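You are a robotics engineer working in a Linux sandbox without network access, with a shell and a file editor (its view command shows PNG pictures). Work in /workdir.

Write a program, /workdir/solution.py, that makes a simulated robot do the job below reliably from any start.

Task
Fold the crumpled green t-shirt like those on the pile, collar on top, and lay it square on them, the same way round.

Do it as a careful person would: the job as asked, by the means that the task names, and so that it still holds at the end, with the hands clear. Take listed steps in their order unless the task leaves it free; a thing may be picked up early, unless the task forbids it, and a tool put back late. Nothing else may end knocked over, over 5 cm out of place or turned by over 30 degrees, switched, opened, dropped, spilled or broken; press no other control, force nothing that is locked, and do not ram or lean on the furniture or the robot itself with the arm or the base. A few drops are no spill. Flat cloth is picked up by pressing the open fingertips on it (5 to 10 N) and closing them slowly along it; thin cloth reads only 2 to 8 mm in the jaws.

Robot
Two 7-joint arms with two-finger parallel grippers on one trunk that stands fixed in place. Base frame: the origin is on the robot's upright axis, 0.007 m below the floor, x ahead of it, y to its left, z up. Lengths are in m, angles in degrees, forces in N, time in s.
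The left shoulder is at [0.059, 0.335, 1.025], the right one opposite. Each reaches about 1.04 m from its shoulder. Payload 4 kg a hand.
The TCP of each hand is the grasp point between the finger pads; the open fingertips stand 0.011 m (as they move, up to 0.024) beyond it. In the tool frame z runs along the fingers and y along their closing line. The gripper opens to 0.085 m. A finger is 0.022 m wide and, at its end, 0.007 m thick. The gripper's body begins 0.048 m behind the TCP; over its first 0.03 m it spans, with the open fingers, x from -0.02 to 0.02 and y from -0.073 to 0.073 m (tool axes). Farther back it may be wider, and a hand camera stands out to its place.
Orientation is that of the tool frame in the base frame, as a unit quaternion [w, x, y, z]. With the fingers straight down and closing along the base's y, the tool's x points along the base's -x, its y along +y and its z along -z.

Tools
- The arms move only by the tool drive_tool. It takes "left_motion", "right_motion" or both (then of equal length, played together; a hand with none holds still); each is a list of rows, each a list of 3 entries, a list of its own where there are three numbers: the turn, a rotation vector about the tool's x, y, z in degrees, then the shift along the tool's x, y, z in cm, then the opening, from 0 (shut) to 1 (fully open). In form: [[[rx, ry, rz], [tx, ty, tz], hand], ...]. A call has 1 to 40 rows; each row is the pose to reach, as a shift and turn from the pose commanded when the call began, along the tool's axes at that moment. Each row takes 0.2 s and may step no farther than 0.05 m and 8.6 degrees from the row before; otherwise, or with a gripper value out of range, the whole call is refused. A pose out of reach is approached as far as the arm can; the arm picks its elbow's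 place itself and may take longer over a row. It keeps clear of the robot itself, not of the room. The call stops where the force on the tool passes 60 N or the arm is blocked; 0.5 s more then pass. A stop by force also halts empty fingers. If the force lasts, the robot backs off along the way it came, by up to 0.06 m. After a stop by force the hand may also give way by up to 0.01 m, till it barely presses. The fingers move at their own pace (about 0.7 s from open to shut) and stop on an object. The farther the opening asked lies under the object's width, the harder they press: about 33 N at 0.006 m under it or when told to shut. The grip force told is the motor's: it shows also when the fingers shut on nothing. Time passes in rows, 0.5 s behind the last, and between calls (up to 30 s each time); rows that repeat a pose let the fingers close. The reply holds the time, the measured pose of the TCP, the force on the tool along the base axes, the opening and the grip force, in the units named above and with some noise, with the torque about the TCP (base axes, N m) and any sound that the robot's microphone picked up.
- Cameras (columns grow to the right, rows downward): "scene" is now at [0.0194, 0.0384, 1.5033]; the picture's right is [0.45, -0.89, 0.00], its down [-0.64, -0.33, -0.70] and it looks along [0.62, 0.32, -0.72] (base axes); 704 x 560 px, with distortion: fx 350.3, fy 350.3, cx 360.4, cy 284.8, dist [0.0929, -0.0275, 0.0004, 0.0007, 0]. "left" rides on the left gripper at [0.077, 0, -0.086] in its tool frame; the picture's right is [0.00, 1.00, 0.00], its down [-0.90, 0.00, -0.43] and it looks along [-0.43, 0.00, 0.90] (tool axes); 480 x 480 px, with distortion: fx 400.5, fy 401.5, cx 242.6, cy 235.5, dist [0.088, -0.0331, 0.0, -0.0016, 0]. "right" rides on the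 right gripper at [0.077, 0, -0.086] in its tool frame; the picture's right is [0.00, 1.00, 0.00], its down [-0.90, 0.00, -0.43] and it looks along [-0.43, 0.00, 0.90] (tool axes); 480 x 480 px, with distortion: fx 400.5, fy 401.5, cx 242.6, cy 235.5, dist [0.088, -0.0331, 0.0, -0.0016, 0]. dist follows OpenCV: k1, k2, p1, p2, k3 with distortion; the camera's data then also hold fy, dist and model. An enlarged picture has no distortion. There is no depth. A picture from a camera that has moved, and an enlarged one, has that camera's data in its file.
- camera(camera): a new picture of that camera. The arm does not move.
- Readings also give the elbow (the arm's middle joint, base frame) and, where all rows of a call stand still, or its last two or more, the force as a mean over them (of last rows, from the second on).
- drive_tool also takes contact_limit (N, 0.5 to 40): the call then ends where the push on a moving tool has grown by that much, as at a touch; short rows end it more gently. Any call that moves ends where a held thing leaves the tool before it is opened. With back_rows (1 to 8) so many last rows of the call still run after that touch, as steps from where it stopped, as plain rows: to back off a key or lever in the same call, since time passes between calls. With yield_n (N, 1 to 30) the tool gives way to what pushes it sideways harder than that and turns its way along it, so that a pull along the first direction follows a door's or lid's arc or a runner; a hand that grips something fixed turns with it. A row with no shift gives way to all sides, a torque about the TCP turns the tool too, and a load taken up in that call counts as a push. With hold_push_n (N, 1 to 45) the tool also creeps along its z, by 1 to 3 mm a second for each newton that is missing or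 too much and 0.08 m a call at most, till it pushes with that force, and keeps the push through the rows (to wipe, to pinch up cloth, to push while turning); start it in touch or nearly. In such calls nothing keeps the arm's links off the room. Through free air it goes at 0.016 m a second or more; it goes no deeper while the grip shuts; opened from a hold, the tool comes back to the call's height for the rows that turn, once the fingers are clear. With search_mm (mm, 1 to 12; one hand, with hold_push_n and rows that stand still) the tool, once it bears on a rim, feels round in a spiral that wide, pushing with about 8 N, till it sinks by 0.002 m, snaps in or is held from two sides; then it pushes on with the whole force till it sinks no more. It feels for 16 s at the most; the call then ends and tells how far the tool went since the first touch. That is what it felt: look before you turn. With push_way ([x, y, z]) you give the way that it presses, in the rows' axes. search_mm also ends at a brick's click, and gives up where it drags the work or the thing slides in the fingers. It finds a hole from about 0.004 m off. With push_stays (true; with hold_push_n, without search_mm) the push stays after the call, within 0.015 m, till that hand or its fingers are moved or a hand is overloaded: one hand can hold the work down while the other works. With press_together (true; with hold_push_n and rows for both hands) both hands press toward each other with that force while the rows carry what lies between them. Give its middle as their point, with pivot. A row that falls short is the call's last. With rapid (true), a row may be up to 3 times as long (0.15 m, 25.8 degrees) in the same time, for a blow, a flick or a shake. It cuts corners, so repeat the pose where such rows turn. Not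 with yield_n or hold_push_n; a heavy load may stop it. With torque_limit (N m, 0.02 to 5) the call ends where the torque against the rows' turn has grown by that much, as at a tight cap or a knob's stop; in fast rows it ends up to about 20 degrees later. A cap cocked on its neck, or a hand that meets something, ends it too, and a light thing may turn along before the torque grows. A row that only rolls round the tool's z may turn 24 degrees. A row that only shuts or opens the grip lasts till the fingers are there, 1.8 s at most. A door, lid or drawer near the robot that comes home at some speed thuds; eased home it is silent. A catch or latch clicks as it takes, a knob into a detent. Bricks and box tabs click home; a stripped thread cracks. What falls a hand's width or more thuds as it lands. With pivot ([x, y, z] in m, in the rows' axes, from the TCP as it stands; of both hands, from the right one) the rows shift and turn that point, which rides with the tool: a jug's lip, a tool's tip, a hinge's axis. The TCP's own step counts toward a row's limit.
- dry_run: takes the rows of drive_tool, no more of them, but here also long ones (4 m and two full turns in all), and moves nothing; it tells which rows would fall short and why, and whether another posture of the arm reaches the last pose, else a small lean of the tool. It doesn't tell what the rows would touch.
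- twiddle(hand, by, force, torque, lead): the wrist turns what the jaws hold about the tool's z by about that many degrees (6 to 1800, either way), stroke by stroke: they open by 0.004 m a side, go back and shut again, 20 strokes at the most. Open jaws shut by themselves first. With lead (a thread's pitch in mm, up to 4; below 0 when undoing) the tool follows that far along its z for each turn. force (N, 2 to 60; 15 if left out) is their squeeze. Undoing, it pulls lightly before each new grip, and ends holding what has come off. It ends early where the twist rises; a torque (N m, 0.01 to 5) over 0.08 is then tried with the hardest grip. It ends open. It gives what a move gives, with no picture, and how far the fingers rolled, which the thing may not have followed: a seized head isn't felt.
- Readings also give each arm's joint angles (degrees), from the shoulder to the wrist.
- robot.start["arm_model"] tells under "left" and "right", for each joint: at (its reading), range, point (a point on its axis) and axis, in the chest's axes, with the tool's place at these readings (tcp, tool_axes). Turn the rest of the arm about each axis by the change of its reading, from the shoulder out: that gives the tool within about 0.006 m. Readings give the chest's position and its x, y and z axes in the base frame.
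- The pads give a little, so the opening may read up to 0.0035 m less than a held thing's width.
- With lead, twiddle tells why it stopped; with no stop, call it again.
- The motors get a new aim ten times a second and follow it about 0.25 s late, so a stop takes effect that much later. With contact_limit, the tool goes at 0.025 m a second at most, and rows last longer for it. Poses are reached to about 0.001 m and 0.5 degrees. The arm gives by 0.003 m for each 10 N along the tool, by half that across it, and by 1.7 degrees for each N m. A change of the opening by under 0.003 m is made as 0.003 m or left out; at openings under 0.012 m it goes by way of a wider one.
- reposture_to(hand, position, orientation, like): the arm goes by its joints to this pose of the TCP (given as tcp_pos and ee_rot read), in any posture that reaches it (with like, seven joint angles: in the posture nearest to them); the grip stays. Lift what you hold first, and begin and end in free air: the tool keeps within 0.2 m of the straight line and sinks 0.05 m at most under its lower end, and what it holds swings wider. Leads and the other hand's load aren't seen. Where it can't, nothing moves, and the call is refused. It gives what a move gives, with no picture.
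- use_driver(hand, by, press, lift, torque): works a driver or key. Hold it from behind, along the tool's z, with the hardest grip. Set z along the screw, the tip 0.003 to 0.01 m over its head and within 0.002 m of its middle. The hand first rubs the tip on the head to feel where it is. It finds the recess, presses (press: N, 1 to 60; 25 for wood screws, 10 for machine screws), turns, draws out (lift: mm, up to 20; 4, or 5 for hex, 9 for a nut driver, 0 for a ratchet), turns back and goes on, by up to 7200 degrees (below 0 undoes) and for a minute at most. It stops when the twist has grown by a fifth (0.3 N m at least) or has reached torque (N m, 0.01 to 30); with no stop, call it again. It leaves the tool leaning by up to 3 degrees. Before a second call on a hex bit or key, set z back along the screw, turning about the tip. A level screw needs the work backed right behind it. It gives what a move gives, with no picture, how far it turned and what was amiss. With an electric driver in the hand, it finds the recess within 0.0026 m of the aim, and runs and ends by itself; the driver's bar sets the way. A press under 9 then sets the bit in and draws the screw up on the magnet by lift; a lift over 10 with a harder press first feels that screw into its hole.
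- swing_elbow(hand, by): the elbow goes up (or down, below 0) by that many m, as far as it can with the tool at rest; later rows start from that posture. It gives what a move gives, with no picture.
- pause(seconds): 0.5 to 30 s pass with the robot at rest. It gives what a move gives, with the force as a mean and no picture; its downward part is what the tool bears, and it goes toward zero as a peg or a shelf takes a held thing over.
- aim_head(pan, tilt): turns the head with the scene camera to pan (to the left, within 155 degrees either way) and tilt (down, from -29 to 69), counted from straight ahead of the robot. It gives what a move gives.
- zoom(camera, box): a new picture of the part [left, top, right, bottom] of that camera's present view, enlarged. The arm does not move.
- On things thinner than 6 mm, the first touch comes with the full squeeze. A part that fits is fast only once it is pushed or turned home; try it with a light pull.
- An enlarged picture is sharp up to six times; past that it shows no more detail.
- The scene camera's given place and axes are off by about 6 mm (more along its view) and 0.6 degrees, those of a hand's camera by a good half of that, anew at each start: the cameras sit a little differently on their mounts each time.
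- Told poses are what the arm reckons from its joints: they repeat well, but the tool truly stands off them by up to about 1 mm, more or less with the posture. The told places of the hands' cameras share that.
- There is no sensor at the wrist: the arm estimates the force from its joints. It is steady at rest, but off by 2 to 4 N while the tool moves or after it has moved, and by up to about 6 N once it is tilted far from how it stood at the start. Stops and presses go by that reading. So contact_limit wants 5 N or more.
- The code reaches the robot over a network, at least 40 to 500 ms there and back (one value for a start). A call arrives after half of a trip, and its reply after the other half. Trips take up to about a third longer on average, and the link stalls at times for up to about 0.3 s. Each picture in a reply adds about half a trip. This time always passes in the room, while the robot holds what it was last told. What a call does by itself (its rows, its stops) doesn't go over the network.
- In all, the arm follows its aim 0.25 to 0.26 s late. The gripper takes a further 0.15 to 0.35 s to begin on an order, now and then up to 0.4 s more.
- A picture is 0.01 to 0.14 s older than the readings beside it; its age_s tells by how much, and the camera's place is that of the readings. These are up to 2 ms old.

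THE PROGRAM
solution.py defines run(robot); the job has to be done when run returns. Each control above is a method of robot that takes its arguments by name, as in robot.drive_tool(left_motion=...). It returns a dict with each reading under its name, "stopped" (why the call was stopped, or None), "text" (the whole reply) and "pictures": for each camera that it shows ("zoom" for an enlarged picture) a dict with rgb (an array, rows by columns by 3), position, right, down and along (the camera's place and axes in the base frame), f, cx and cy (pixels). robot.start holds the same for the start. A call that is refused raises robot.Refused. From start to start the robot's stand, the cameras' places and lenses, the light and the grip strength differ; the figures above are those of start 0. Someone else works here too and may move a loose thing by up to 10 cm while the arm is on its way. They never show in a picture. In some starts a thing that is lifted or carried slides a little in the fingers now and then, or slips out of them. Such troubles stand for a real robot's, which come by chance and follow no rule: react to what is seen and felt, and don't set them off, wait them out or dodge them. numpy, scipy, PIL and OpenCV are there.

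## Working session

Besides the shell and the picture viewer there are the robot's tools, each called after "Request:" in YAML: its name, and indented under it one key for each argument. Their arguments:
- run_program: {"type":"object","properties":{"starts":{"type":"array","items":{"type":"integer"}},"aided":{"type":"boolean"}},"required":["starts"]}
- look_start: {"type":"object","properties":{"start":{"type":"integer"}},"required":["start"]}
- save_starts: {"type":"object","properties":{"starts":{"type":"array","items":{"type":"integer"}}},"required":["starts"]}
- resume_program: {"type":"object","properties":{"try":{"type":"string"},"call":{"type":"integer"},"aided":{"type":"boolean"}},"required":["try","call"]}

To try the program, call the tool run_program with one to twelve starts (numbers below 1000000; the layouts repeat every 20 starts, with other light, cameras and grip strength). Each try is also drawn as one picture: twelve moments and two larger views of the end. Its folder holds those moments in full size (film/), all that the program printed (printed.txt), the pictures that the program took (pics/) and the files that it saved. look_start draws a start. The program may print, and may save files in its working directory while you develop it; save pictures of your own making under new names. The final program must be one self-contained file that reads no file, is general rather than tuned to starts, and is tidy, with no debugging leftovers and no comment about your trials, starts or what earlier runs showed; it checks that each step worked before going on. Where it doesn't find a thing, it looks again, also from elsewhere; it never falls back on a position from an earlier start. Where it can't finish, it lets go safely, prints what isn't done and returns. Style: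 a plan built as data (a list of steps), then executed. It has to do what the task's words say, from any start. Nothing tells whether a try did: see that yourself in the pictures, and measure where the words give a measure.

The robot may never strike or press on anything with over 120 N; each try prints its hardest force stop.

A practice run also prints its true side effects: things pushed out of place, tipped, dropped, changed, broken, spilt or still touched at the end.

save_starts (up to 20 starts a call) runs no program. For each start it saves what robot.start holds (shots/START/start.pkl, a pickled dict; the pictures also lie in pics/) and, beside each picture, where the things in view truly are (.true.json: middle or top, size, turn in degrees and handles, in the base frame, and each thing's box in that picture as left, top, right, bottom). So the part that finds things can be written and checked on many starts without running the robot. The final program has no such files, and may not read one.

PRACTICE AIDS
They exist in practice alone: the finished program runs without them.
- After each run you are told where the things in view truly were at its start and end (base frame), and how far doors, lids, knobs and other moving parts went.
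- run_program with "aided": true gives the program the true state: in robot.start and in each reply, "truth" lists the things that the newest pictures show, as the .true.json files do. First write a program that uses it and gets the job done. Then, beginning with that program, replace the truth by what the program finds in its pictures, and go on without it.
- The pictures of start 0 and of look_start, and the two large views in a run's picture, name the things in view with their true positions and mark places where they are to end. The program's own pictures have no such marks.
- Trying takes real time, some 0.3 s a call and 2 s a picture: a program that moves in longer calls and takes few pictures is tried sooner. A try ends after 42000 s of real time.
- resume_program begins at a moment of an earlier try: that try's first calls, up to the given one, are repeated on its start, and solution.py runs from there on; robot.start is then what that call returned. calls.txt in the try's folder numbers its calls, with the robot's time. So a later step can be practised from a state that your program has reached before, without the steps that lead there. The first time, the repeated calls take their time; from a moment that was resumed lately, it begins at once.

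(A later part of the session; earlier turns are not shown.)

```bash
cd /workdir/dev; cat p6_job.py
```

```text
# ---------------------------------------------------------------- holds and folds

# Places of the pattern by which the shirt is lifted, each with the way out of the cloth there.
SHOULDER_WAY = toward(32.0)
UPPER_SLEEVE = (np.array([-0.093, 0.2]), SHOULDER_WAY)
SHOULDER = (np.array([-0.071, 0.165]), SHOULDER_WAY)
SLEEVE_TIP = (SLEEVE, toward(78.0))
HEM_CORNER = (HEM, toward(135.0))
WAIST, WAIST_GAP = np.array([-0.215, 0.14]), 0.03
CREASE = np.array([[-0.05, 0.095], [-0.21, 0.095]])
DOUBLED = both_sides(*np.array([[-0.225, 0.16], [-0.204, 0.19], [-0.12, 0.24], [-0.01, 0.16], [0.0, 0.0], [-0.225, 0.0]]))
FOLDED_HEIGHT = 0.03

# place: the spot in the pattern's frame. miss: how far the cloth's edge there lies from the pattern's.
Spot = namedtuple("Spot", "xy place miss")
# A line along which the doubled shirt is lifted. along: the two spots' x in the frame of the finished fold.
Crease = namedtuple("Crease", "spots along side")


def hold_spot(sight, frame, hold, flip):
    """Where to pinch the shirt for one of the holds."""
    point, way = (part * flip for part in hold)
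    local = SHIRT.near(sight.outline, frame, point)
    if hold[1] is SHOULDER_WAY:
        rim = sight.outline[np.argmin(norm(sight.outline - local.world(point)))]
        stretch = point + np.linspace(-0.03, 0.03, 5)[:, None] * turned(way, 90.0)
        miss = 0.5 * norm(rim - frame.world(point)) + 1.5 * sight.gaps(local.world(stretch)).mean()
    else:
        rim = sight.outline[np.argmin(norm(sight.outline - local.world(point + 0.08 * way)))]
        miss = norm(rim - frame.world(point))
    return Spot(sight.inward(rim, 0.016), point - 0.016 * way, miss)


def hold_choices(sight, frame):
    """Kinds of two-handed holds with their spots, and what speaks against each besides the misses."""
    flips = (1.0, MIRROR)
    tips, hems = ([hold_spot(sight, frame, hold, flip) for flip in flips] for hold in (SLEEVE_TIP, HEM_CORNER))
    tops = []
    for flip, tip in zip(flips, tips):
        spots = [hold_spot(sight, frame, UPPER_SLEEVE, flip), hold_spot(sight, frame, SHOULDER, flip), tip]
        tops.append(spots[np.argmin([spot.miss + extra for spot, extra in zip(spots, TUNE["tops"])])])
    return [("top", tops, 0.0), ("hem", hems, 0.045)] + [("side", pair, 0.025) for pair in zip(tips, hems)]


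def spreading_lays(planner, kind, spots, face_up):
    """Ways to lay the shirt out face up from a hold, so that each hand can then take its own side of the waist."""
    pair = np.array([spot.place for spot in spots]) * (1.0 if face_up else MIRROR)
    along = unit(pair[0] - pair[1])
    trail = turned(along, 90.0) * np.sign(turned(along, 90.0) @ (MIDDLE - pair[0]))
    span = min(norm(pair[0] - pair[1]) - 0.006, norm(spots[0].xy - spots[1].xy) + 0.02 * (kind != "hem"))
    held = pair.mean(0) + np.outer([0.5, -0.5], along * span)
    depth = (SHIRT.loop - held[0]) @ trail
    cover = hull(SHIRT.loop[(depth > -0.03) & (depth <= depth.max() - 0.03 * (kind == "side"))])
    tilts = ((0.0, 0),) if face_up else ((40.0, 0), (0.0, 20 if kind == "top" else 60))
    waist = both_sides(WAIST)
    return [Lay(drape_way(held, trail, depth.max(), drag, 0.012 if face_up else 0.025), cover, DRAPE, tilt,
                lambda frames, cost=cost + more: cost + planner.grip_costs(frames.each(waist), ROUGHLY),
                lambda frame: skew(frame.world(waist)) < 110 and planner.grips(frame.world(waist), ROUGHLY, orders=[HANDS]))
            for drag, cost in ((0.05, 0), (-0.01, 25)) for tilt, more in tilts]


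def diagonal_lays(planner, span):
    """Ways to lay the shirt out from two far corners, so that both sleeves can then be reached."""
    def lay(way):
        sleeves = np.array([[[0.04, 0.2], [0.27, -0.09]], [[0.27, 0.09], [0.04, -0.2]]]) * [way, 1]
        return Lay(drape_way(both_sides(np.array([0.0, span / 2])), np.array([way, 0.0]), 0.28, 0.03),
                   both_sides(np.array([-0.02 * way, 0.25]), np.array([0.29 * way, 0.12])), DRAPE, 0.0,
                   lambda frames: TUNE["way"] * way + sum(planner.grip_costs(frames.each(pair), ANY_WAY) for pair in sleeves))

    return [lay(1.0), lay(-1.0)]


def body_lies_flat(sight, frame):
    """Whether the waist can be pinched at both sides with nothing else caught, and the hem tells where it is."""
    def gap(points):
        return [sight.gaps(frame.world(np.array(points) * flip)).mean() for flip in (1.0, MIRROR)]

    sides = gap([[x, 0.154] for x in (-0.235, -0.25, -0.27)])
    hem = gap([[HEM[0], y] for y in (0.03, 0.07, 0.11)])
    top = sight.covers(frame.world(both_sides(np.array([-0.118, 0.13]), np.array([-0.118, 0.05]))))
    LOG("flat?", np.array(sides), np.array(hem), top)  # dbg
    return max(sides) < 0.016 and min(hem) < 0.012 and max(hem) < 0.035 and bool(top.all())


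def edge_from(loop, start, way):
    """The point at which a line from `start` leaves a loop; the start itself if it never meets it."""
    own = loop - start
    ahead = own[np.abs(own @ turned(way, 90.0)) < 0.01] @ way
    return start + np.multiply(way, np.median(ahead[ahead > ahead.max() - 0.03]) if len(ahead) else 0.0)


def find_creases(sight, laid):
    """The lines by which the doubled shirt can be lifted with all its layers; `laid` is where it was meant to lie."""
    lettering = sight.lettering()
    if not shows_whole(lettering):
        raise Setback("the chest does not lie smooth on top")
    chest = sight.view.relevel(lettering.frame.centre, sight.z + CLOTH, sight.z + 3 * CLOTH)
    frame = Rect(chest, laid.angle + wrap(lettering.frame.angle - laid.angle, 180.0), None)
    across = np.linspace(-0.1, 0.1, 9)
    thick, thin = sight.plumb_outline(0.008), sight.plumb_outline(0.004)
    slope = np.polyfit(across, [edge_from(frame.local(thick), [0, y], [-1, 0])[0] for y in across], 1)[0]
    frame = frame._replace(angle=frame.angle - np.degrees(slope))
    frame = frame._replace(centre=frame.world(-CHEST))
    thick, thin = frame.local(thick), frame.local(thin)
    fold = np.array([edge_from(thick, [-0.1, y], [-1, 0])[0] for y in across])
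    top = thin[np.abs(thin[:, 1]) < 0.1, 0].max()
    hem = {side: edge_from(thin, [-0.1, 0.125 * side], [1, 0])[0] for side in (1, -1)}
    LOG("half: slope %.1f top %.3f" % (np.degrees(slope), top), "fold", fold, "hem", hem, "width", thin[:, 1].min(), thin[:, 1].max(), "laid", laid.local(frame.centre), wrap(frame.angle - laid.angle), OWN(frame))  # dbg
    SHOW("half", sight, frame)  # dbg
    if abs(np.degrees(slope)) > 11 or np.ptp(fold) > 0.022 or not 0.195 < top - fold.mean() < 0.245:
        raise Setback("the fold across the waist is not straight or not in the middle")
    if thin[:, 1].min() > -0.17 or thin[:, 1].max() < 0.17 or min(hem.values()) < -0.058:
        raise Setback("a sleeve or the hem lies folded in")
    creases, middle = [], (top + fold.mean()) / 2 - 0.006
    for side in (1, -1):
        if hem[side] > TUNE["hem"]:
            y = CREASE[0, 1] * side
            spots = np.array([[min(CREASE[0, 0], hem[side] - 0.028), y], edge_from(thick, [-0.1, y], [-1, 0]) + [0.013, 0]])
            creases.append(Crease(frame.world(spots), spots[:, 0] - middle, side))
    if not creases:
        raise Setback("the hem does not reach up to the shoulders")
    return creases


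class LastFold:
    """Plans the fold onto the pile. The pile is slid to a station for it, where both hands can work over it."""

    def __init__(self, bench, home):
        self.planner, self.home, self.height = bench.planner(), home, bench.pile_top - bench.z
        side = np.sign(home.local(bench.table.centre)[1])
        self.stations = []
        for far in np.arange(0.0, 0.46, 0.05):
            options = [home._replace(centre=home.world([slant * far, side * far])) for slant in np.linspace(-0.16, 0.16, 9)]
            self.stations.append(min(options, key=lambda pile: norm(pile.centre)
                                     + 3 * max(0.035 - bench.table.depth(pile.corners()).min(), 0)))

    def lay(self, along, side):
        """Lays the hanging shirt down in three: the far sleeve first, back to the far crease, and over again."""
        pinched, half_width = PINCH_GAP / 2, self.home.half[1]
        chest, far, near = 2 * CREASE[0, 1] - pinched, -half_width - TUNE["comp"], half_width - pinched
        stages = [(far + 0.165, chest + 0.17, 1), (far + 0.155, chest + 0.155, 1), (far - 0.02, chest - 0.02, 1),
                  (far - 0.01, chest - 0.025, 1), (near - 0.02, 0.03, 0), (near, 0.016, 0)]
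        way = [[[along[0] + 0.001, y * side, self.height + z + TUNE["raise"] * raised],
                [along[1] - 0.001, y * side, self.height + z]] for y, z, raised in stages]
        return Lay(np.array(way), None, 0.07, 25.0)

    def room(self, station, cloth):
        """How far points of the shirt keep from the pile on its way to a station."""
        passage = Rect((self.home.centre + station.centre) / 2, self.home.angle,
                       self.home.half + np.abs(self.home.local(station.centre)) / 2)
        return -passage.depth(cloth).max(-1) - 0.025

    def twist(self, legs, side, pile):
        """By how much the fingers have to lean otherwise than is best for the cloth."""
        return sum(norm(legs[-1][hand].lean - turned([0.0, -25.0 * side], pile.angle)) + norm(legs[-3][hand].lean) / 2
                   for hand in HANDS) + TUNE["shift"] * norm(pile.centre - self.home.centre)

    @cached_property
    def twists(self):
        """The twist at each station, for each crease and each way of sharing it between the hands."""
        def twist(side, order, pile):
            headings = [pile.angle + 180.0 * round((azimuth(hand, pile.centre) - pile.angle) / 180) for hand in order]
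            legs = self.planner.lay_legs(order, headings, self.lay(CREASE[:, 0] - CHEST[0], side), pile)
            return self.twist(legs, side, pile) if legs else OUT_OF_REACH

        return {(side, order): np.array([twist(side, order, pile) for pile in self.stations])
                for side, order in product((1, -1), (HANDS, HANDS[::-1]))}

    def costs(self, frames):
        """Roughly how awkward the fold is if the doubled shirt lies in each of many frames."""
        room = np.stack([self.room(station, frames.each(DOUBLED)) for station in self.stations], -1)
        cramped = 8000 * np.maximum(0.02 - room, 0)
        return 0.1 * np.abs(wrap(frames.angle - self.home.angle)) + np.min(
            [(cramped + twists).min(-1)
             + self.planner.grip_costs(frames.each(CREASE[::int(SIDE[order[0]])] * [1, side]), SQUARELY) / 2
             for (side, order), twists in self.twists.items()], 0)

    def fits(self, frame):
        creases = [Crease(frame.world(CREASE * [1, side]), CREASE[:, 0] - CHEST[0], side) for side in (1, -1)]
        return self.best_station(creases, frame.world(DOUBLED), 1) is not None

    def best_station(self, creases, cloth, choices=3):
        free = [station for station in self.stations if self.room(station, cloth) > 0][-choices:]
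        cost, plan = min((self.carry(creases, station) for station in free), key=lambda found: found[0], default=(0, None))
        return plan and plan.frame

    def carry(self, creases, pile):
        """The cost and the carry that fold the shirt onto a pile best; the carry is None if the arms can't."""
        options = [(np.inf, None)]
        for crease in creases:
            lay = self.lay(crease.along, crease.side)
            rise = at(0.08 * turned(unit(crease.spots[0] - crease.spots[1]), -90.0 * crease.side), 0.37)
            for grip in self.planner.grips(crease.spots, SQUARELY):
                legs = self.planner.legs(grip, rise, lay, pile)
                if legs:
                    options.append((self.twist(legs, crease.side, pile) + grip.cost / 2, Carry(grip, legs, pile, lay)))
        if len(options) > 1: LASTFOLD(*min(options, key=lambda option: option[0])[::-1])  # dbg
        return min(options, key=lambda option: option[0])


# ---------------------------------------------------------------- the job

class Job:
    """The steps of the job. Each one checks its own result and raises Setback if it is not good."""

    def __init__(self, robot):
        self.bench = Bench(robot)
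        self.sight = None  # the newest look at the shirt
        self.frame = None  # where its pattern is thought to lie
        self.face_up = False
        self.on_pile = False
        self.home = None  # where the pile belongs
        self.pile_disturbed = False

    def survey(self):
        self.bench.survey()
        self.home = self.bench.pile
        DUMP("bench", dict(z=self.bench.z, pile_top=self.bench.pile_top, pile=tuple(self.home), table=tuple(self.bench.table), fix=self.bench.fix))  # dbg

    # -- making room

    def check_pile(self):
        """Looks at the pile. If the robot has not disturbed it, it belongs where it is now."""
        bench = self.bench
        bench.find_pile(bench.pile.centre, FOLDED_HEIGHT * self.on_pile)
        if not self.pile_disturbed and norm(bench.pile.centre - self.home.centre) > 0.025:
            self.home = bench.pile

    def clear_pile(self):
        """Takes the shirt off the pile if it lies on it or against it, and sees that the pile is in its place."""
        bench = self.bench
        with suppress(Setback):
            bench.find_pile(bench.pile.centre, FOLDED_HEIGHT * self.on_pile)
        sight = None if self.on_pile else bench.search_table()
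        if sight is None or sight.gaps(resample(bench.pile_shadow(sight.view), 0.005)).min() < 0.004:
            self.pile_disturbed, self.on_pile, self.frame, self.face_up = True, False, None, False
            if sight is None:
                spot, z, thickness = bench.pile.world([0.07, 0.04]), bench.pile_top, 0.02
            else:
                spot = sight.inward(sight.outline[np.argmax(bench.planner().room(sight.outline))], 0.02)
                z, thickness = bench.z, 0.005
            hand = nearer_hand(spot)
            bench.pinch({hand: easy_pose(hand, spot, z)}, bench.pile.centre, thickness)
            bench.set_aside(hand)
        self.check_pile()
        if self.pile_disturbed:
            self.return_pile()

    def return_pile(self):
        bench = self.bench

        def within(distance):
            return norm(bench.pile.centre - self.home.centre) < distance and abs(wrap(bench.pile.angle - self.home.angle)) < 20

        for _ in range(10):
            if within(0.018) or not bench.push_pile(self.home, FOLDED_HEIGHT * self.on_pile):
                break
        if not within(0.04):
            raise GiveUp("the pile does not go back to its place")

    # -- spreading

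    def spread(self):
        """Lifts and lays the shirt by better and better holds till its body lies flat, face up."""
        self.sight, used = self.bench.look(self.bench.table.corners()), []
        for turn in range(10):
            CAP(self)  # dbg
            sight = self.sight
            match = SHIRT.find(sight.outline, self.frame)
            self.judge_face(match.frame)
            self.frame = SHIRT.near(sight.outline, match.frame, np.array([-0.35, 0.0]), 0.13)
            LOG("match %.2f up %d cover %.2f" % (match.score, self.face_up, signed_area(sight.outline) / signed_area(PATTERN)))  # dbg
            if turn and self.face_up and body_lies_flat(sight, self.frame):
                return
            known = match.score > 0.45 and signed_area(sight.outline) > 0.4 * signed_area(PATTERN)
            if not (known and len(used) < 4 and self.lay_out(match.frame, used)):
                self.open_up(*(self.known_corner(match.frame) if known else self.any_corner()))
                used = []
        raise Setback("the shirt does not come to lie flat")

    def judge_face(self, frame):
        """The print shows on the front. Where the top is flopped over, what was thought before still holds."""
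        lettering = self.sight.lettering()
        if lettering.area > 9e-4 or (lettering.area > 4e-4 and self.sight.gaps(lettering.frame.centre) > 0.03):
            self.face_up = True
        elif self.sight.covers(frame.world(both_sides(NECK - [0.03, 0.0]))).all():
            self.face_up = False

    def can_pinch(self, hand, xy):
        bench = self.bench
        return (lean_needed(hand, xy, bench.z, most=STEEPEST) < OUT_OF_REACH) & (bench.planner().room(xy) > 0.005)

    def any_corner(self):
        """A spot at a point that stands out from the heap, and the hands that take the shirt in turn from there."""
        sight = self.sight
        facing = np.sum(normals(sight.outline, 8) * unit(sight.view.eye[:2] - sight.outline), -1)
        left, right = (self.can_pinch(hand, sight.outline) for hand in HANDS)
        best = np.argmax(sight.bulges() + 0.02 * np.minimum(facing, 0) + (left | right))
        return sight.inward(sight.outline[best], 0.015), ["right" if right[best] else "left", *HANDS[::-1] * 2]

    def known_corner(self, frame):
        """The same for the clearest corner of the pattern. Each side has its hand, so that the collar ends far."""
        corners = [(hold_spot(self.sight, frame, hold, flip), HANDS[k if self.face_up else 1 - k])
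                   for hold in (SLEEVE_TIP, HEM_CORNER) for k, flip in enumerate((1.0, MIRROR))]
        for spot, hand in sorted(corners, key=lambda corner: corner[0].miss):
            if spot.miss < 0.04 and self.can_pinch(hand, spot.xy):
                return spot.xy, [hand, OTHER[hand]] * 2
        return self.any_corner()

    def open_up(self, spot, hands):
        """Takes the shirt by its farthest point again and again till two far corners are held, and lays it out."""
        bench, sight, arms = self.bench, self.sight, self.bench.arms
        SHOW("heap", sight, spots=[spot])  # dbg
        for turn, (before, hand) in enumerate(zip([None] + hands, hands)):
            away = before and 0.035 * unit(arms.pose[before].tip[:2] - spot)
            if before == hand:
                bench.let_go(before, away=away)
            bench.pinch({hand: easy_pose(hand, spot, bench.z)}, sight.outline.mean(0))
            if before == OTHER[hand]:
                bench.let_go(before, away=away)
                bench.park(before)
            lane = bench.trail(hand, shakes=3)
            sight = bench.look(np.vstack([end + 0.1 * toward(np.arange(0.0, 360, 45)) for end in lane]))
            loop = sight.plumb_outline(0.005)
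            lengths = norm(loop - arms.pose[hand].tip[:2])
            spot = sight.inward(loop[np.argmax(lengths + 2 * sight.bulges() - (lengths < lengths.max() - 0.04))], 0.015)
            SHOW("rope", sight, spots=[spot], text="%.3f" % lengths.max())  # dbg
            if arms.width(hand) < 0.0008 or lengths.max() > 0.53:
                raise Setback("the shirt has slipped out of the fingers")
            if lengths.max() > 0.45 - 0.01 * turn:
                break
        grip = Grip(0.0, HANDS, {hand: arms.pose[hand], OTHER[hand]: easy_pose(OTHER[hand], spot, bench.z)})
        planner = bench.planner()
        lays = diagonal_lays(planner, norm(at(spot, bench.z) - arms.pose[hand].tip) + 0.004)
        if not self.carry(sight, planner.carry([grip], 0.15 * UP, lays)):
            raise Setback("the hands cannot lay the shirt out from there")
        self.frame, self.face_up = None, False

    def lay_out(self, frame, used):
        """Lays the shirt out anew by the hold that lies most open; tells whether there was one."""
        sight, planner = self.sight, self.bench.planner()
        choices = [(sum(spot.miss for spot in spots) + extra + 0.025 * used.count(kind), kind, spots)
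                   for kind, spots, extra in hold_choices(sight, frame)]
        LOG("holds", [(c[1], round(c[0], 3), np.round([s.miss for s in c[2]], 3), np.round([s.place[1] for s in c[2]], 2)) for c in choices])  # dbg
        for cost, kind, spots in sorted(choices, key=lambda choice: choice[0]):
            if cost > 0.2:
                break
            pair = np.array([spot.xy for spot in spots])
            rise = at(0.5 * (sight.outline.mean(0) - pair.mean(0)), 0.25)
            LOG("hold", kind); SHOW("open", sight, frame, spots=pair, text="%s up %d" % (kind, self.face_up))  # dbg
            if self.carry(sight, planner.carry(planner.grips(pair, ANY_WAY, 0.03), rise,
                                               spreading_lays(planner, kind, spots, self.face_up))):
                used.append(kind)
                self.face_up = True
                return True
        return False

    def carry(self, sight, plan, thickness=0.003):
        """Runs a carry over the table, if there is one, and looks at the result."""
        if plan:
            self.bench.carry(sight, plan, thickness)
            self.sight, self.frame = self.bench.look(plan.frame.world(plan.lay.cover)), plan.frame
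        return bool(plan)

    # -- folding

    def fold_in_half(self):
        """Lifts the shirt by both sides of its waist and lays it down doubled, with the chest on top."""
        sight, spots = self.sight, []
        for side in (1, -1):
            local = SHIRT.near(sight.outline, self.frame, np.array([-0.3, 0.15 * side]), 0.14)
            rim = edge_from(local.local(sight.outline), [-0.245, 0.0], [0, side])
            spots.append(local.world([WAIST[0], rim[1] - 0.014 * side]))
        SHOW("flat", sight, self.frame, spots=spots)  # dbg
        self.check_pile()
        planner, last = self.bench.planner(), LastFold(self.bench, self.home)
        held = both_sides(np.array([WAIST[0] + WAIST_GAP / 2, min(norm(spots[0] - spots[1]) / 2 + 0.004, 0.143)]))
        lays = [Lay(drape_way(held, np.array([1.0, 0.0]), -held[0, 0] + 0.005, 0.03), DOUBLED * [1.0, 0.88], 0.12, tilt,
                    lambda frames, cost=cost: cost + last.costs(frames), last.fits)
                for tilt, cost in ((25.0, 0), (0.0, 60))]
        grips, rise = planner.grips(np.array(spots), ROUGHLY, WAIST_GAP), at(-0.1 * toward(self.frame.angle), 0.24)
        if not self.carry(sight, planner.carry(grips, rise, lays), 0.004):
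            raise Setback("the hands cannot double the shirt where it lies")
        find_creases(self.sight, self.frame)

    def fetch_pile(self):
        bench = self.bench
        self.check_pile()
        station = LastFold(bench, self.home).best_station(find_creases(self.sight, self.frame), self.sight.outline)
        if station is None:
            raise Setback("the hands cannot take the shirt to the pile from where it lies")
        for allowed in (0.025, 0.035, 0.045, 0.06):
            if norm(bench.pile.centre - station.centre) < allowed:
                return
            self.pile_disturbed = True
            bench.slide_pile(station.centre)
        raise Setback("the pile does not follow the fingers")

    def fold_onto_pile(self):
        """Lifts the doubled shirt along one crease, so that this side falls under, and folds it onto the pile."""
        bench = self.bench
        sight = bench.look(self.sight.outline)
        _, plan = LastFold(bench, self.home).carry(find_creases(sight, self.frame), bench.top_shirt)
        if plan is None:
            raise Setback("the hands cannot take the shirt to the pile from where it lies")
        SHOW("crease", sight, spots=[pose.tip for pose in plan.grip.poses.values()])  # dbg
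        bench.carry(sight, plan, 0.006)
        self.on_pile = True

    def inspect(self):
        """From above, nothing may stand out over the pile, and the print must lie square in its middle."""
        bench, pile = self.bench, self.bench.top_shirt
        view = bench.look_down(at(pile.centre, bench.pile_top + FOLDED_HEIGHT))
        grid, level = Grid(pile._replace(half=pile.half + 0.07), 0.001), bench.pile_top + FOLDED_HEIGHT / 2
        image = view.from_above(grid, level)
        FINAL(self, view, grid, image)  # dbg
        found = patches(green_mask(image), 0.02 / grid.cell ** 2)
        lettering = find_lettering(grid, image, found[0]) if found else Lettering(None, 0.0)
        if not shows_whole(lettering):
            raise Setback("the chest does not lie smooth on top of the pile")
        loop = pile.local(grid.outline(found[0]))
        overhang = np.r_[loop.max(0) - pile.half, -loop.min(0) - pile.half]
        astray = pile.local(view.relevel(lettering.frame.centre, level, bench.pile_top + FOLDED_HEIGHT))
        askew = wrap(lettering.frame.angle - pile.angle, 180.0)
        LOG("inspect", overhang, astray, askew, lettering); print("inspect", overhang, astray, round(askew))  # dbg
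        if overhang.max() > 0.022 or np.abs(astray).max() > 0.02 or abs(askew) > 9:
            raise Setback("the shirt does not lie square on the pile")

    def wind_up(self):
        """Leaves the place safe and in order when the job cannot be finished."""
        self.bench.free_hands()
        if self.pile_disturbed:
            with suppress(Setback):
                self.check_pile()
            self.return_pile()


# again: the step from which the work is taken up after a setback.
Step = namedtuple("Step", "goal action again")
PLAN = [
    Step("find the shirt and the pile", Job.survey, Job.survey),
    Step("have the shirt lie clear of the pile", Job.clear_pile, Job.clear_pile),
    Step("spread the shirt face up", Job.spread, Job.clear_pile),
    Step("fold its lower half under", Job.fold_in_half, Job.clear_pile),
    Step("slide the pile to where both hands reach", Job.fetch_pile, Job.clear_pile),
    Step("fold the sides under and lay it on the pile", Job.fold_onto_pile, Job.clear_pile),
    Step("have it lie neat and square on the pile", Job.inspect, Job.clear_pile),
    Step("push the pile back to its place", Job.return_pile, Job.return_pile),
]
MOST_SETBACKS, LAST_RESTART = 14, 1700.0


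def run(robot):
    job, done, setbacks = Job(robot), 0, 0
    try:
        while done < len(PLAN):
            step = PLAN[done]
            try:
                LOG("STEP", step.goal, job.bench.arms.state["clock"])  # dbg
                step.action(job)
                done += 1
            except (Setback, robot.Refused) as trouble:
                setbacks += 1
                LOG("SETBACK", trouble)  # dbg
                if setbacks > MOST_SETBACKS or job.bench.arms.state["clock"] > LAST_RESTART:
                    raise GiveUp(str(trouble)) from trouble
                print(f"Trying again, since {trouble}.")
                with suppress(Setback, robot.Refused):
                    job.bench.free_hands()
                done = [other.action for other in PLAN].index(step.again)
    except GiveUp as reason:
        with suppress(Setback, GiveUp, robot.Refused):
            job.wind_up()
        print(f"Stopped, since {reason}. Not done: " + "; ".join(step.goal for step in PLAN[done:]) + ".")
    else:
        print("The shirt lies folded on the pile.")
```

```bash
cd /workdir/dev; cat p5_bench.py
```

```text
# ---------------------------------------------------------------- the workplace and basic skills

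USUAL_TABLE_HEIGHT = 0.75
PINCH_PUSH, SLIDE_PUSH = 6.5, 15.0


def tip_shortening(gap):
    """How much less far open fingers reach than shut ones."""
    return 0.0572 * (1 - np.sqrt(1 - (max(gap / 2 - 0.005, 0) / 0.0572) ** 2))


def corner_drop(pose):
    """How far the lowest corner of leaning fingers lies under the middle of their end."""
    return 0.011 * np.sin(np.radians(norm(pose.lean)))


def upright_pose(hand, xy, z, gap):
    return Pose(at(xy, z), float(azimuth(hand, xy)), np.zeros(2), gap)


def easy_pose(hand, xy, z, gap=PINCH_GAP):
    return within_reach(hand, upright_pose(hand, xy, z, gap))


def nearer_hand(*places):
    return min(HANDS, key=lambda hand: max(norm(place - ARM_AXIS[hand]) for place in places))


class Bench:
    """The table with the pile on it, and what the hands can do there."""

    def __init__(self, robot):
        self.arms = Arms(robot)
        self.fix = np.zeros(6)
        self.z = USUAL_TABLE_HEIGHT
        self.wide = self.table = self.pile = self.top_shirt = self.pile_top = None

    def planner(self):
        return Planner(self.table, self.z, self.pile)

    # -- looking

    def zoom(self, points, margin=6):
        uv = View(self.wide, self.fix).pixels(points)
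        size = np.array(self.wide["rgb"].shape[1::-1])
        box = np.r_[np.clip(uv.min(0) - margin, 0, size - 40), np.clip(uv.max(0) + margin, 40, size)]
        return self.arms.call("zoom", camera="scene", box=[int(v) for v in box])["pictures"]["zoom"]

    def pile_shadow(self, view):
        """The part of the table that the pile hides."""
        rim = self.pile._replace(half=self.pile.half + 0.02).corners()
        return hull(np.vstack([rim, view.relevel(rim, self.pile_top, self.z)]))

    def search(self, area):
        """The largest piece of green cloth in an area, apart from the pile; None if there is none."""
        view, grid = View(self.zoom(at(area.corners(), self.z)), self.fix), Grid(area, 0.0015)
        image = view.from_above(grid, self.z + CLOTH)
        found = patches(green_mask(image) & ~grid.filled(self.pile_shadow(view)), 0.012 / grid.cell ** 2)
        DUMP("look", (view.picture, self.fix, tuple(area), self.z, dict(TRUTH), tuple(self.pile)))  # dbg
        return Sight(view, grid, image, found[0], grid.outline(found[0]), self.z) if found else None

    def search_table(self):
        return self.search(self.table._replace(half=self.table.half + 0.03))

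    def look(self, around):
        """The shirt, seen closely where it is expected and else on the whole table."""
        spots = self.table.local(around)
        low, high = spots.min(0) - 0.06, spots.max(0) + 0.06
        sight = self.search(Rect(self.table.world((low + high) / 2), self.table.angle, (high - low) / 2))
        if sight is None or sight.mask[2:-2, 2:-2].sum() < sight.mask.sum():
            sight = self.search_table()
        if sight is None:
            raise Setback("the shirt is not to be seen on the table")
        return sight

    def look_down(self, target):
        """A view from a hand's camera, as nearly above a point as an arm gets."""
        for lean, hand in product(range(15, 66, 5), HANDS):
            way = toward(azimuth(hand, target))
            pose = Pose(target - 0.42 * finger_axis((lean - 15) * way), float(bearing(way)), lean * way, FULL_GAP)
            pose = shifted(pose, -tool_turn(pose).apply(CAMERA_FROM_TIP))
            if strain(hand, pose.tip, pose.lean) == 0:
                break
        self.go({hand: pose})
        self.arms.move({hand: pose, "rows": 2})
        view = View(self.arms.call("camera", camera=hand)["pictures"][hand])
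        self.park()
        return view

    def find_pile(self, near, load=0.0):
        """Looks where the pile lies; `load` is how much higher it has grown."""
        top = self.pile_top + load
        for reach in (0.26, 0.5):
            grid = Grid(Rect(near, self.table.angle, np.full(2, reach)), 0.0015)
            view = View(self.zoom(at(near + reach * toward(np.arange(0.0, 360, 30)), top)), self.fix)
            image = view.from_above(grid, top)
            found = patches(green_mask(image), 0.02 / grid.cell ** 2)
            if not found:
                continue
            mask = min(found, key=lambda patch: norm(grid.points()[patch].mean(0) - near))
            loop, lettering = grid.outline(mask, 0.003), find_lettering(grid, image, mask)
            seen, miss = track_stack(view, loop, self.z, top, self.pile or fit_stack(view, loop, self.z, top))
            LOG("pile", seen, lettering, TRUTH.get("pile")); LOG("miss %.4f" % miss)  # dbg
            if miss < 0.008:
                self.pile = self.top_shirt = seen
                if shows_whole(lettering) and not load:
                    self.top_shirt = Rect(view.relevel(lettering.frame.centre, top, top - 0.008),
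                                          seen.angle + wrap(lettering.frame.angle - seen.angle, 180.0) / 2, seen.half)
                return
        raise Setback("the pile cannot be made out")

    # -- getting to know the place

    def green_things(self):
        """The outlines of the two largest green things in view, the squarer one last."""
        self.wide = self.arms.call("camera", camera="scene")["pictures"]["scene"]
        grid = Grid(Rect(np.array([0.7, 0.0]), 0.0, np.array([0.6, 1.1])), 0.004)
        image = View(self.wide).from_above(grid, self.z + 0.02)
        masks = patches(ndimage.binary_fill_holes(green_mask(image)), 0.015 / grid.cell ** 2)[:2]
        loops = [grid.outline(mask) for mask in masks]
        return sorted(loops, key=lambda loop: signed_area(loop) / np.prod(bounding_rect(loop).half))

    def survey(self):
        """Finds heap, pile and table, feels their heights and trues the camera on the fingertips."""
        for hand in HANDS:
            self.arms.straighten(hand)
        for pan in (None, 0, 35, -35):
            if pan is not None:
                self.arms.call("aim_head", pan=pan, tilt=45)
            things = self.green_things()
            if len(things) == 2:
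                break
        else:
            raise GiveUp("the crumpled shirt and the pile were not both found")
        heap, pile = (loop.mean(0) for loop in things)
        self.table = find_table(View(self.wide), self.z, heap)
        spots = Grid(self.table, 0.02).points().reshape(-1, 2)
        spots = spots[(self.table.depth(spots) > 0.07) & (cKDTree(np.vstack(things)).query(spots)[0] > 0.09)]
        poses = {}
        for hand in HANDS:
            wish = heap + (0.1 + 0.25 * SIDE[hand] * np.sign((heap - pile)[1])) * unit(heap - pile)
            cost = lean_needed(hand, spots, self.z) + 60 * norm(spots - wish) + 30 * norm(spots)
            poses[hand] = easy_pose(hand, spots[np.argmin(cost)], self.z + 0.04, gap=0.0)
        self.arms.move({hand: shifted(pose, 0.12 * UP) for hand, pose in poses.items()}, poses, speed=FREE, swing=True)
        heights = np.array([self.feel_height(hand) for hand in HANDS])
        self.z = float(heights[heights < heights.min() + 0.004].mean())
        self.true_camera()
        self.table = find_table(View(self.wide, self.fix), self.z, heap)
        self.park()
        self.pile, self.pile_top = None, self.z + 0.04
        self.find_pile(pile)
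        pile, hand = self.pile.centre, nearer_hand(self.pile.centre)
        self.go({hand: easy_pose(hand, pile + 0.03 * unit(ARM_AXIS[hand] - pile), self.z + 0.09, gap=0.0)})
        self.pile, self.pile_top = None, self.feel_height(hand)
        self.park()
        if self.pile_top < self.z + 0.01:
            raise Setback("the fingers missed the pile")
        self.find_pile(pile)

    def feel_height(self, hand):
        arms = self.arms
        if not arms.move({hand: shifted(arms.pose[hand], -0.16 * UP)}, speed=0.025, contact_limit=6):
            raise GiveUp("no surface was felt under the fingers")
        touch = arms.pose[hand]
        arms.move({hand: shifted(touch, 0.02 * UP)}, {"rows": 2})
        return touch.tip[2] - corner_drop(touch)

    def true_camera(self):
        """Corrects the scene camera's told mount by where it sees the shut fingers just over the table."""
        arms = self.arms
        for needed in (2, 2, 1, 1):
            sightings = []
            for hand in HANDS:
                pose = arms.measured(hand, 0.0)
                picture = self.zoom(pose.tip[None], 45)
                pixel = find_fingertip(View(picture), pose.tip, tool_turn(pose))
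                if pixel is not None:
                    sightings.append((picture, pose.tip, pixel))
            fix = camera_fix(sightings)
            LOG("sightings", len(sightings), fix)  # dbg
            if fix is not None and len(sightings) >= needed:
                self.fix = fix
                return
            arms.move({hand: shifted(pose, at(0.02 * unit(pose.tip[:2]), 0.005), lean=pose.lean + 8 * unit(pose.tip[:2]))
                       for hand, pose in arms.pose.items()}, {"rows": 2})
        raise GiveUp("the fingertips could not be seen to true the camera")

    # -- moving

    def raised(self, pose):
        return shifted(pose, max(self.z + 0.125 - pose.tip[2], 0.0) * UP)

    def go(self, poses):
        """Takes empty hands to poses, over everything on the table; one after the other where they would meet."""
        def above(own):
            own = {hand: self.raised(own[hand]) for hand in poses}
            return kept_apart(own) if len(own) == 2 else own

        up, over, down = above(self.arms.pose), above(poses), {**poses, "speed": CARRY}
        ways = [[over]] + [[{hand: over[hand]} for hand in order if hand in over] for order in (HANDS, HANDS[::-1])]
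        for way in ways:
            if self.arms.least_clearance(self.arms.rows([up, *way, down], FREE, True)) > 0.008:
                break
        self.arms.move(up, *way, down, speed=FREE, swing=True)

    def park(self, *hands):
        away = {hand: park_pose(hand) for hand in hands or HANDS}
        away = {hand: pose for hand, pose in away.items() if norm(pose.tip - self.arms.pose[hand].tip) > 0.03}
        if away:
            self.go(away)

    # -- handling cloth

    def pinch(self, poses, inside, thickness=0.003):
        """Presses the open fingertips on the cloth and shuts them along it; after a miss, nearer to `inside`."""
        arms = self.arms
        for attempt in range(3):
            level = {hand: shifted(pose, corner_drop(pose) * UP + tip_shortening(pose.gap) * finger_axis(pose.lean))
                     for hand, pose in poses.items()}
            hover = {hand: shifted(pose, (0.015 + 2 * thickness) * UP) for hand, pose in level.items()}
            if attempt:
                arms.move({hand: arms.pose[hand]._replace(gap=pose.gap) for hand, pose in poses.items()}, hover,
                          speed=GENTLE)
            else:
                self.go(hover)
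            arms.locate(*poses)
            touch = {hand: shifted(pose, (thickness - 0.001) * UP) for hand, pose in level.items()}
            arms.move(touch, speed=0.04)
            arms.move({**touch, "rows": 2}, {hand: pose._replace(gap=0.0) for hand, pose in touch.items()},
                      hold_push_n=PINCH_PUSH)
            arms.locate(*poses)
            if max(arms.width(hand) for hand in poses) > 0.02:
                arms.move({hand: arms.pose[hand]._replace(gap=0.0) for hand in poses})
            poses = {hand: shifted(pose, at(0.01 * unit(inside - pose.tip[:2]), 0.0))
                     for hand, pose in poses.items() if arms.width(hand) < 0.0016}
            if not poses:
                return
        raise Setback("the fingers shut on nothing")

    def let_go(self, *hands, away=np.zeros(2)):
        opened = {hand: shifted(self.arms.pose[hand], 0.001 * UP, gap=0.025) for hand in hands}
        self.arms.move({**opened, "rows": 3},
                       {**{hand: shifted(pose, at(0.3 * away, 0.002)) for hand, pose in opened.items()}, "rows": 2},
                       {hand: shifted(pose, at(away, 0.03)) for hand, pose in opened.items()}, speed=GENTLE)

    def carry(self, sight, plan, thickness=0.003):
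        """Pinches the shirt with both hands, lays it down as planned and takes the hands away."""
        self.pinch({hand: pose for hand, pose in plan.grip.poses.items() if pose.gap > 0}, sight.outline.mean(0), thickness)
        self.arms.move(*plan.legs[:7])
        AIR(self)  # dbg
        self.arms.move(*plan.legs[7:])
        onward = turned(np.subtract(*plan.lay.way[[-1, -2], 1, :2]), plan.frame.angle)
        self.let_go(*HANDS, away=0.035 * unit(onward))
        self.park()

    def trail(self, hand, shakes=0):
        """Lifts what one hand holds till it hangs free, shakes it and lays it down along a lane, which it returns."""
        def leg(xy, height, speed=CARRY):
            return {hand: upright_pose(hand, xy, self.z + height, 0.0), "speed": speed}

        now, (start, end) = self.arms.pose[hand], self.planner().lane(hand)
        lift = [{hand: shifted(now, 0.04 * UP), "speed": GENTLE}]
        if self.pile.depth(now.tip) > -0.1:
            lift.append(leg(now.tip, HANGING + 0.03))
        shake = [leg(start, HANGING + 0.08, 0.65), leg(start, HANGING - 0.05, 0.65)] * shakes
        self.arms.move(*lift, leg(start, HANGING, 0.33), *shake[:-1], leg(start, HANGING - 0.02, 0.5), {"rows": 2},
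                       leg(end, 0.03))
        return start, end

    def set_aside(self, hand):
        """Lays what one hand holds on the freest part of the table and lets go."""
        self.trail(hand)
        self.let_go(hand)
        self.park()

    def free_hands(self):
        """Puts down whatever the hands still hold and takes them away."""
        arms = self.arms
        holding = [hand for hand in HANDS if arms.pose[hand].gap == 0 and 0.0008 < arms.width(hand) < 0.02]
        for hand in HANDS:
            arms.pose[hand] = arms.measured(hand, 0.0 if hand in holding else max(arms.width(hand), 0.025))
        high = [hand for hand in holding if arms.pose[hand].tip[2] > self.z + 0.07][-1:]
        rest = [hand for hand in HANDS if hand not in high]
        self.let_go(*rest)
        self.park(*rest)
        for hand in high:
            self.set_aside(hand)

    # -- shifting the pile

    def slide_pile(self, goal):
        """Draws the pile toward a place with the shut fingers pressed on its top, a little ahead of its middle."""
        arms, shift = self.arms, goal - self.pile.centre
        spot = self.pile.centre + 0.048 * unit(shift)
        hand = nearer_hand(spot, spot + shift)
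        start, end = (easy_pose(hand, xy, self.pile_top, gap=0.0) for xy in (spot, spot + shift))
        heel = 0.008 * unit(start.lean)
        start, end = (within_reach(hand, shifted(pose, at(heel, corner_drop(pose) + 0.002), heading=start.heading))
                      for pose in (start, end))
        self.go({hand: shifted(start, 0.02 * UP)})
        arms.locate(hand)
        arms.move({hand: start}, speed=0.04)
        down = tool_turn(start).inv().apply(-UP).tolist()
        arms.move({hand: start, "rows": 6}, hold_push_n=PINCH_PUSH, push_way=down)
        arms.move({hand: start, "rows": 5}, {hand: end}, speed=max(0.05, norm(shift) / 6.5), hold_push_n=SLIDE_PUSH, push_way=down)
        arms.locate(hand)
        arms.move({hand: shifted(arms.pose[hand], 0.03 * UP, gap=0.025)}, speed=GENTLE)
        self.park()
        self.find_pile(goal)

    def pushing_poses(self, contact, normal, height):
        """Poses that touch only the foot of a stack's side, whose inward normal is given, with the height of the touch.

        Where both fingers can touch, they are open; else they are shut."""
        ends = np.array([[x, y, -back] for wide, thick, back in FINGER_BLOCKS for x in (-wide, wide) for y in (-thick, thick)])
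        for lean, aside, roll in product(range(20, 57, 6), range(-75, 76, 15), range(0, 360, 30)):
            gap = FULL_GAP if aside == 0 and roll % 180 == 0 else 0.0
            pose = Pose(None, bearing(normal) + aside + roll, lean * turned(normal, aside), gap)
            turn = tool_turn(pose)
            corners = turn.apply(ends - tip_shortening(gap) * UP)
            first = corners[np.argmax(corners[:, :2] @ normal - 0.01 * corners[:, 2])]
            tip = at(contact - first[:2] * (gap == 0) - (first[:2] @ normal) * normal * (gap > 0),
                     self.z + 0.003 - corners[:, 2].min())
            balls = tip + turn.apply(HAND_BALLS[1:, :3]) - at(contact, self.z + height)
            space = norm(np.maximum(np.column_stack([-balls[:, :2] @ normal, balls[:, 2]]), 0)) - HAND_BALLS[1:, 3]
            if gap > 0 or space.min() > -0.004:
                yield pose._replace(tip=tip), tip[2] + first[2] - self.z

    def push_pile(self, goal, load):
        """Pushes the pile by its lowest shirt toward a place and turn. Shut fingers do so only for a short stroke."""
        pile, planner = self.pile, self.planner()
        shift = goal.centre - pile.centre
        quarter = round(float(wrap(bearing(shift) - goal.angle)) / 90)
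        normal = toward(goal.angle + 90 * quarter)
        way = turned(normal, np.clip(wrap(bearing(shift) - bearing(normal)), -15, 15))
        length = shift @ normal / (way @ normal)
        contact = pile.centre - (pile.half[quarter % 2] - 0.004) / (way @ toward(pile.angle + 90 * quarter)) * way
        steering = at(turned(way, -90.0) * np.clip(0.002 * wrap(goal.angle - pile.angle), -0.03, 0.03), 0.0)
        options = []
        for (pose, touch), hand in product(self.pushing_poses(contact, normal, self.pile_top + load - self.z), HANDS):
            arm = azimuth(hand, contact)
            pose = shifted(pose, steering * (pose.gap == 0), heading=arm + wrap(pose.heading - arm))
            travel = np.linspace(-0.035, length if pose.gap else min(length, 0.07), 50)
            stroke = max(travel[strain(hand, pose.tip + at(np.outer(travel, way), 0.0), pose.lean) < 0.002], default=0.0)
            if stroke > 0.008 and planner.can_take(hand, shifted(pose, at(travel[0] * way, 0.0))):
                gain = min(stroke, 0.09) + 0.01 * (pose.gap > 0) - 5 * abs(touch - 0.011) - 2e-5 * abs(pose.heading - arm)
                options.append((gain, hand, pose, stroke))
        if not options:
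            return False
        _, hand, pose, stroke = max(options, key=lambda option: option[0])
        LOG("push", hand, "lean %.0f aside %.0f roll %.0f gap %.2f touch %.4f stroke %.3f of %.3f" % (norm(pose.lean), wrap(bearing(pose.lean) - bearing(normal)), wrap(pose.heading - bearing(pose.lean)), pose.gap, _, stroke, length))  # dbg
        self.go({hand: shifted(pose, at(-0.035 * way, 0.02))})
        self.arms.locate(hand)
        self.arms.move(*({hand: shifted(pose, at(far * way, 0.0))} for far in (-0.035, stroke, stroke - 0.035)), speed=0.07)
        self.park()
        self.find_pile(pile.centre + stroke * way, load)
        return True
```

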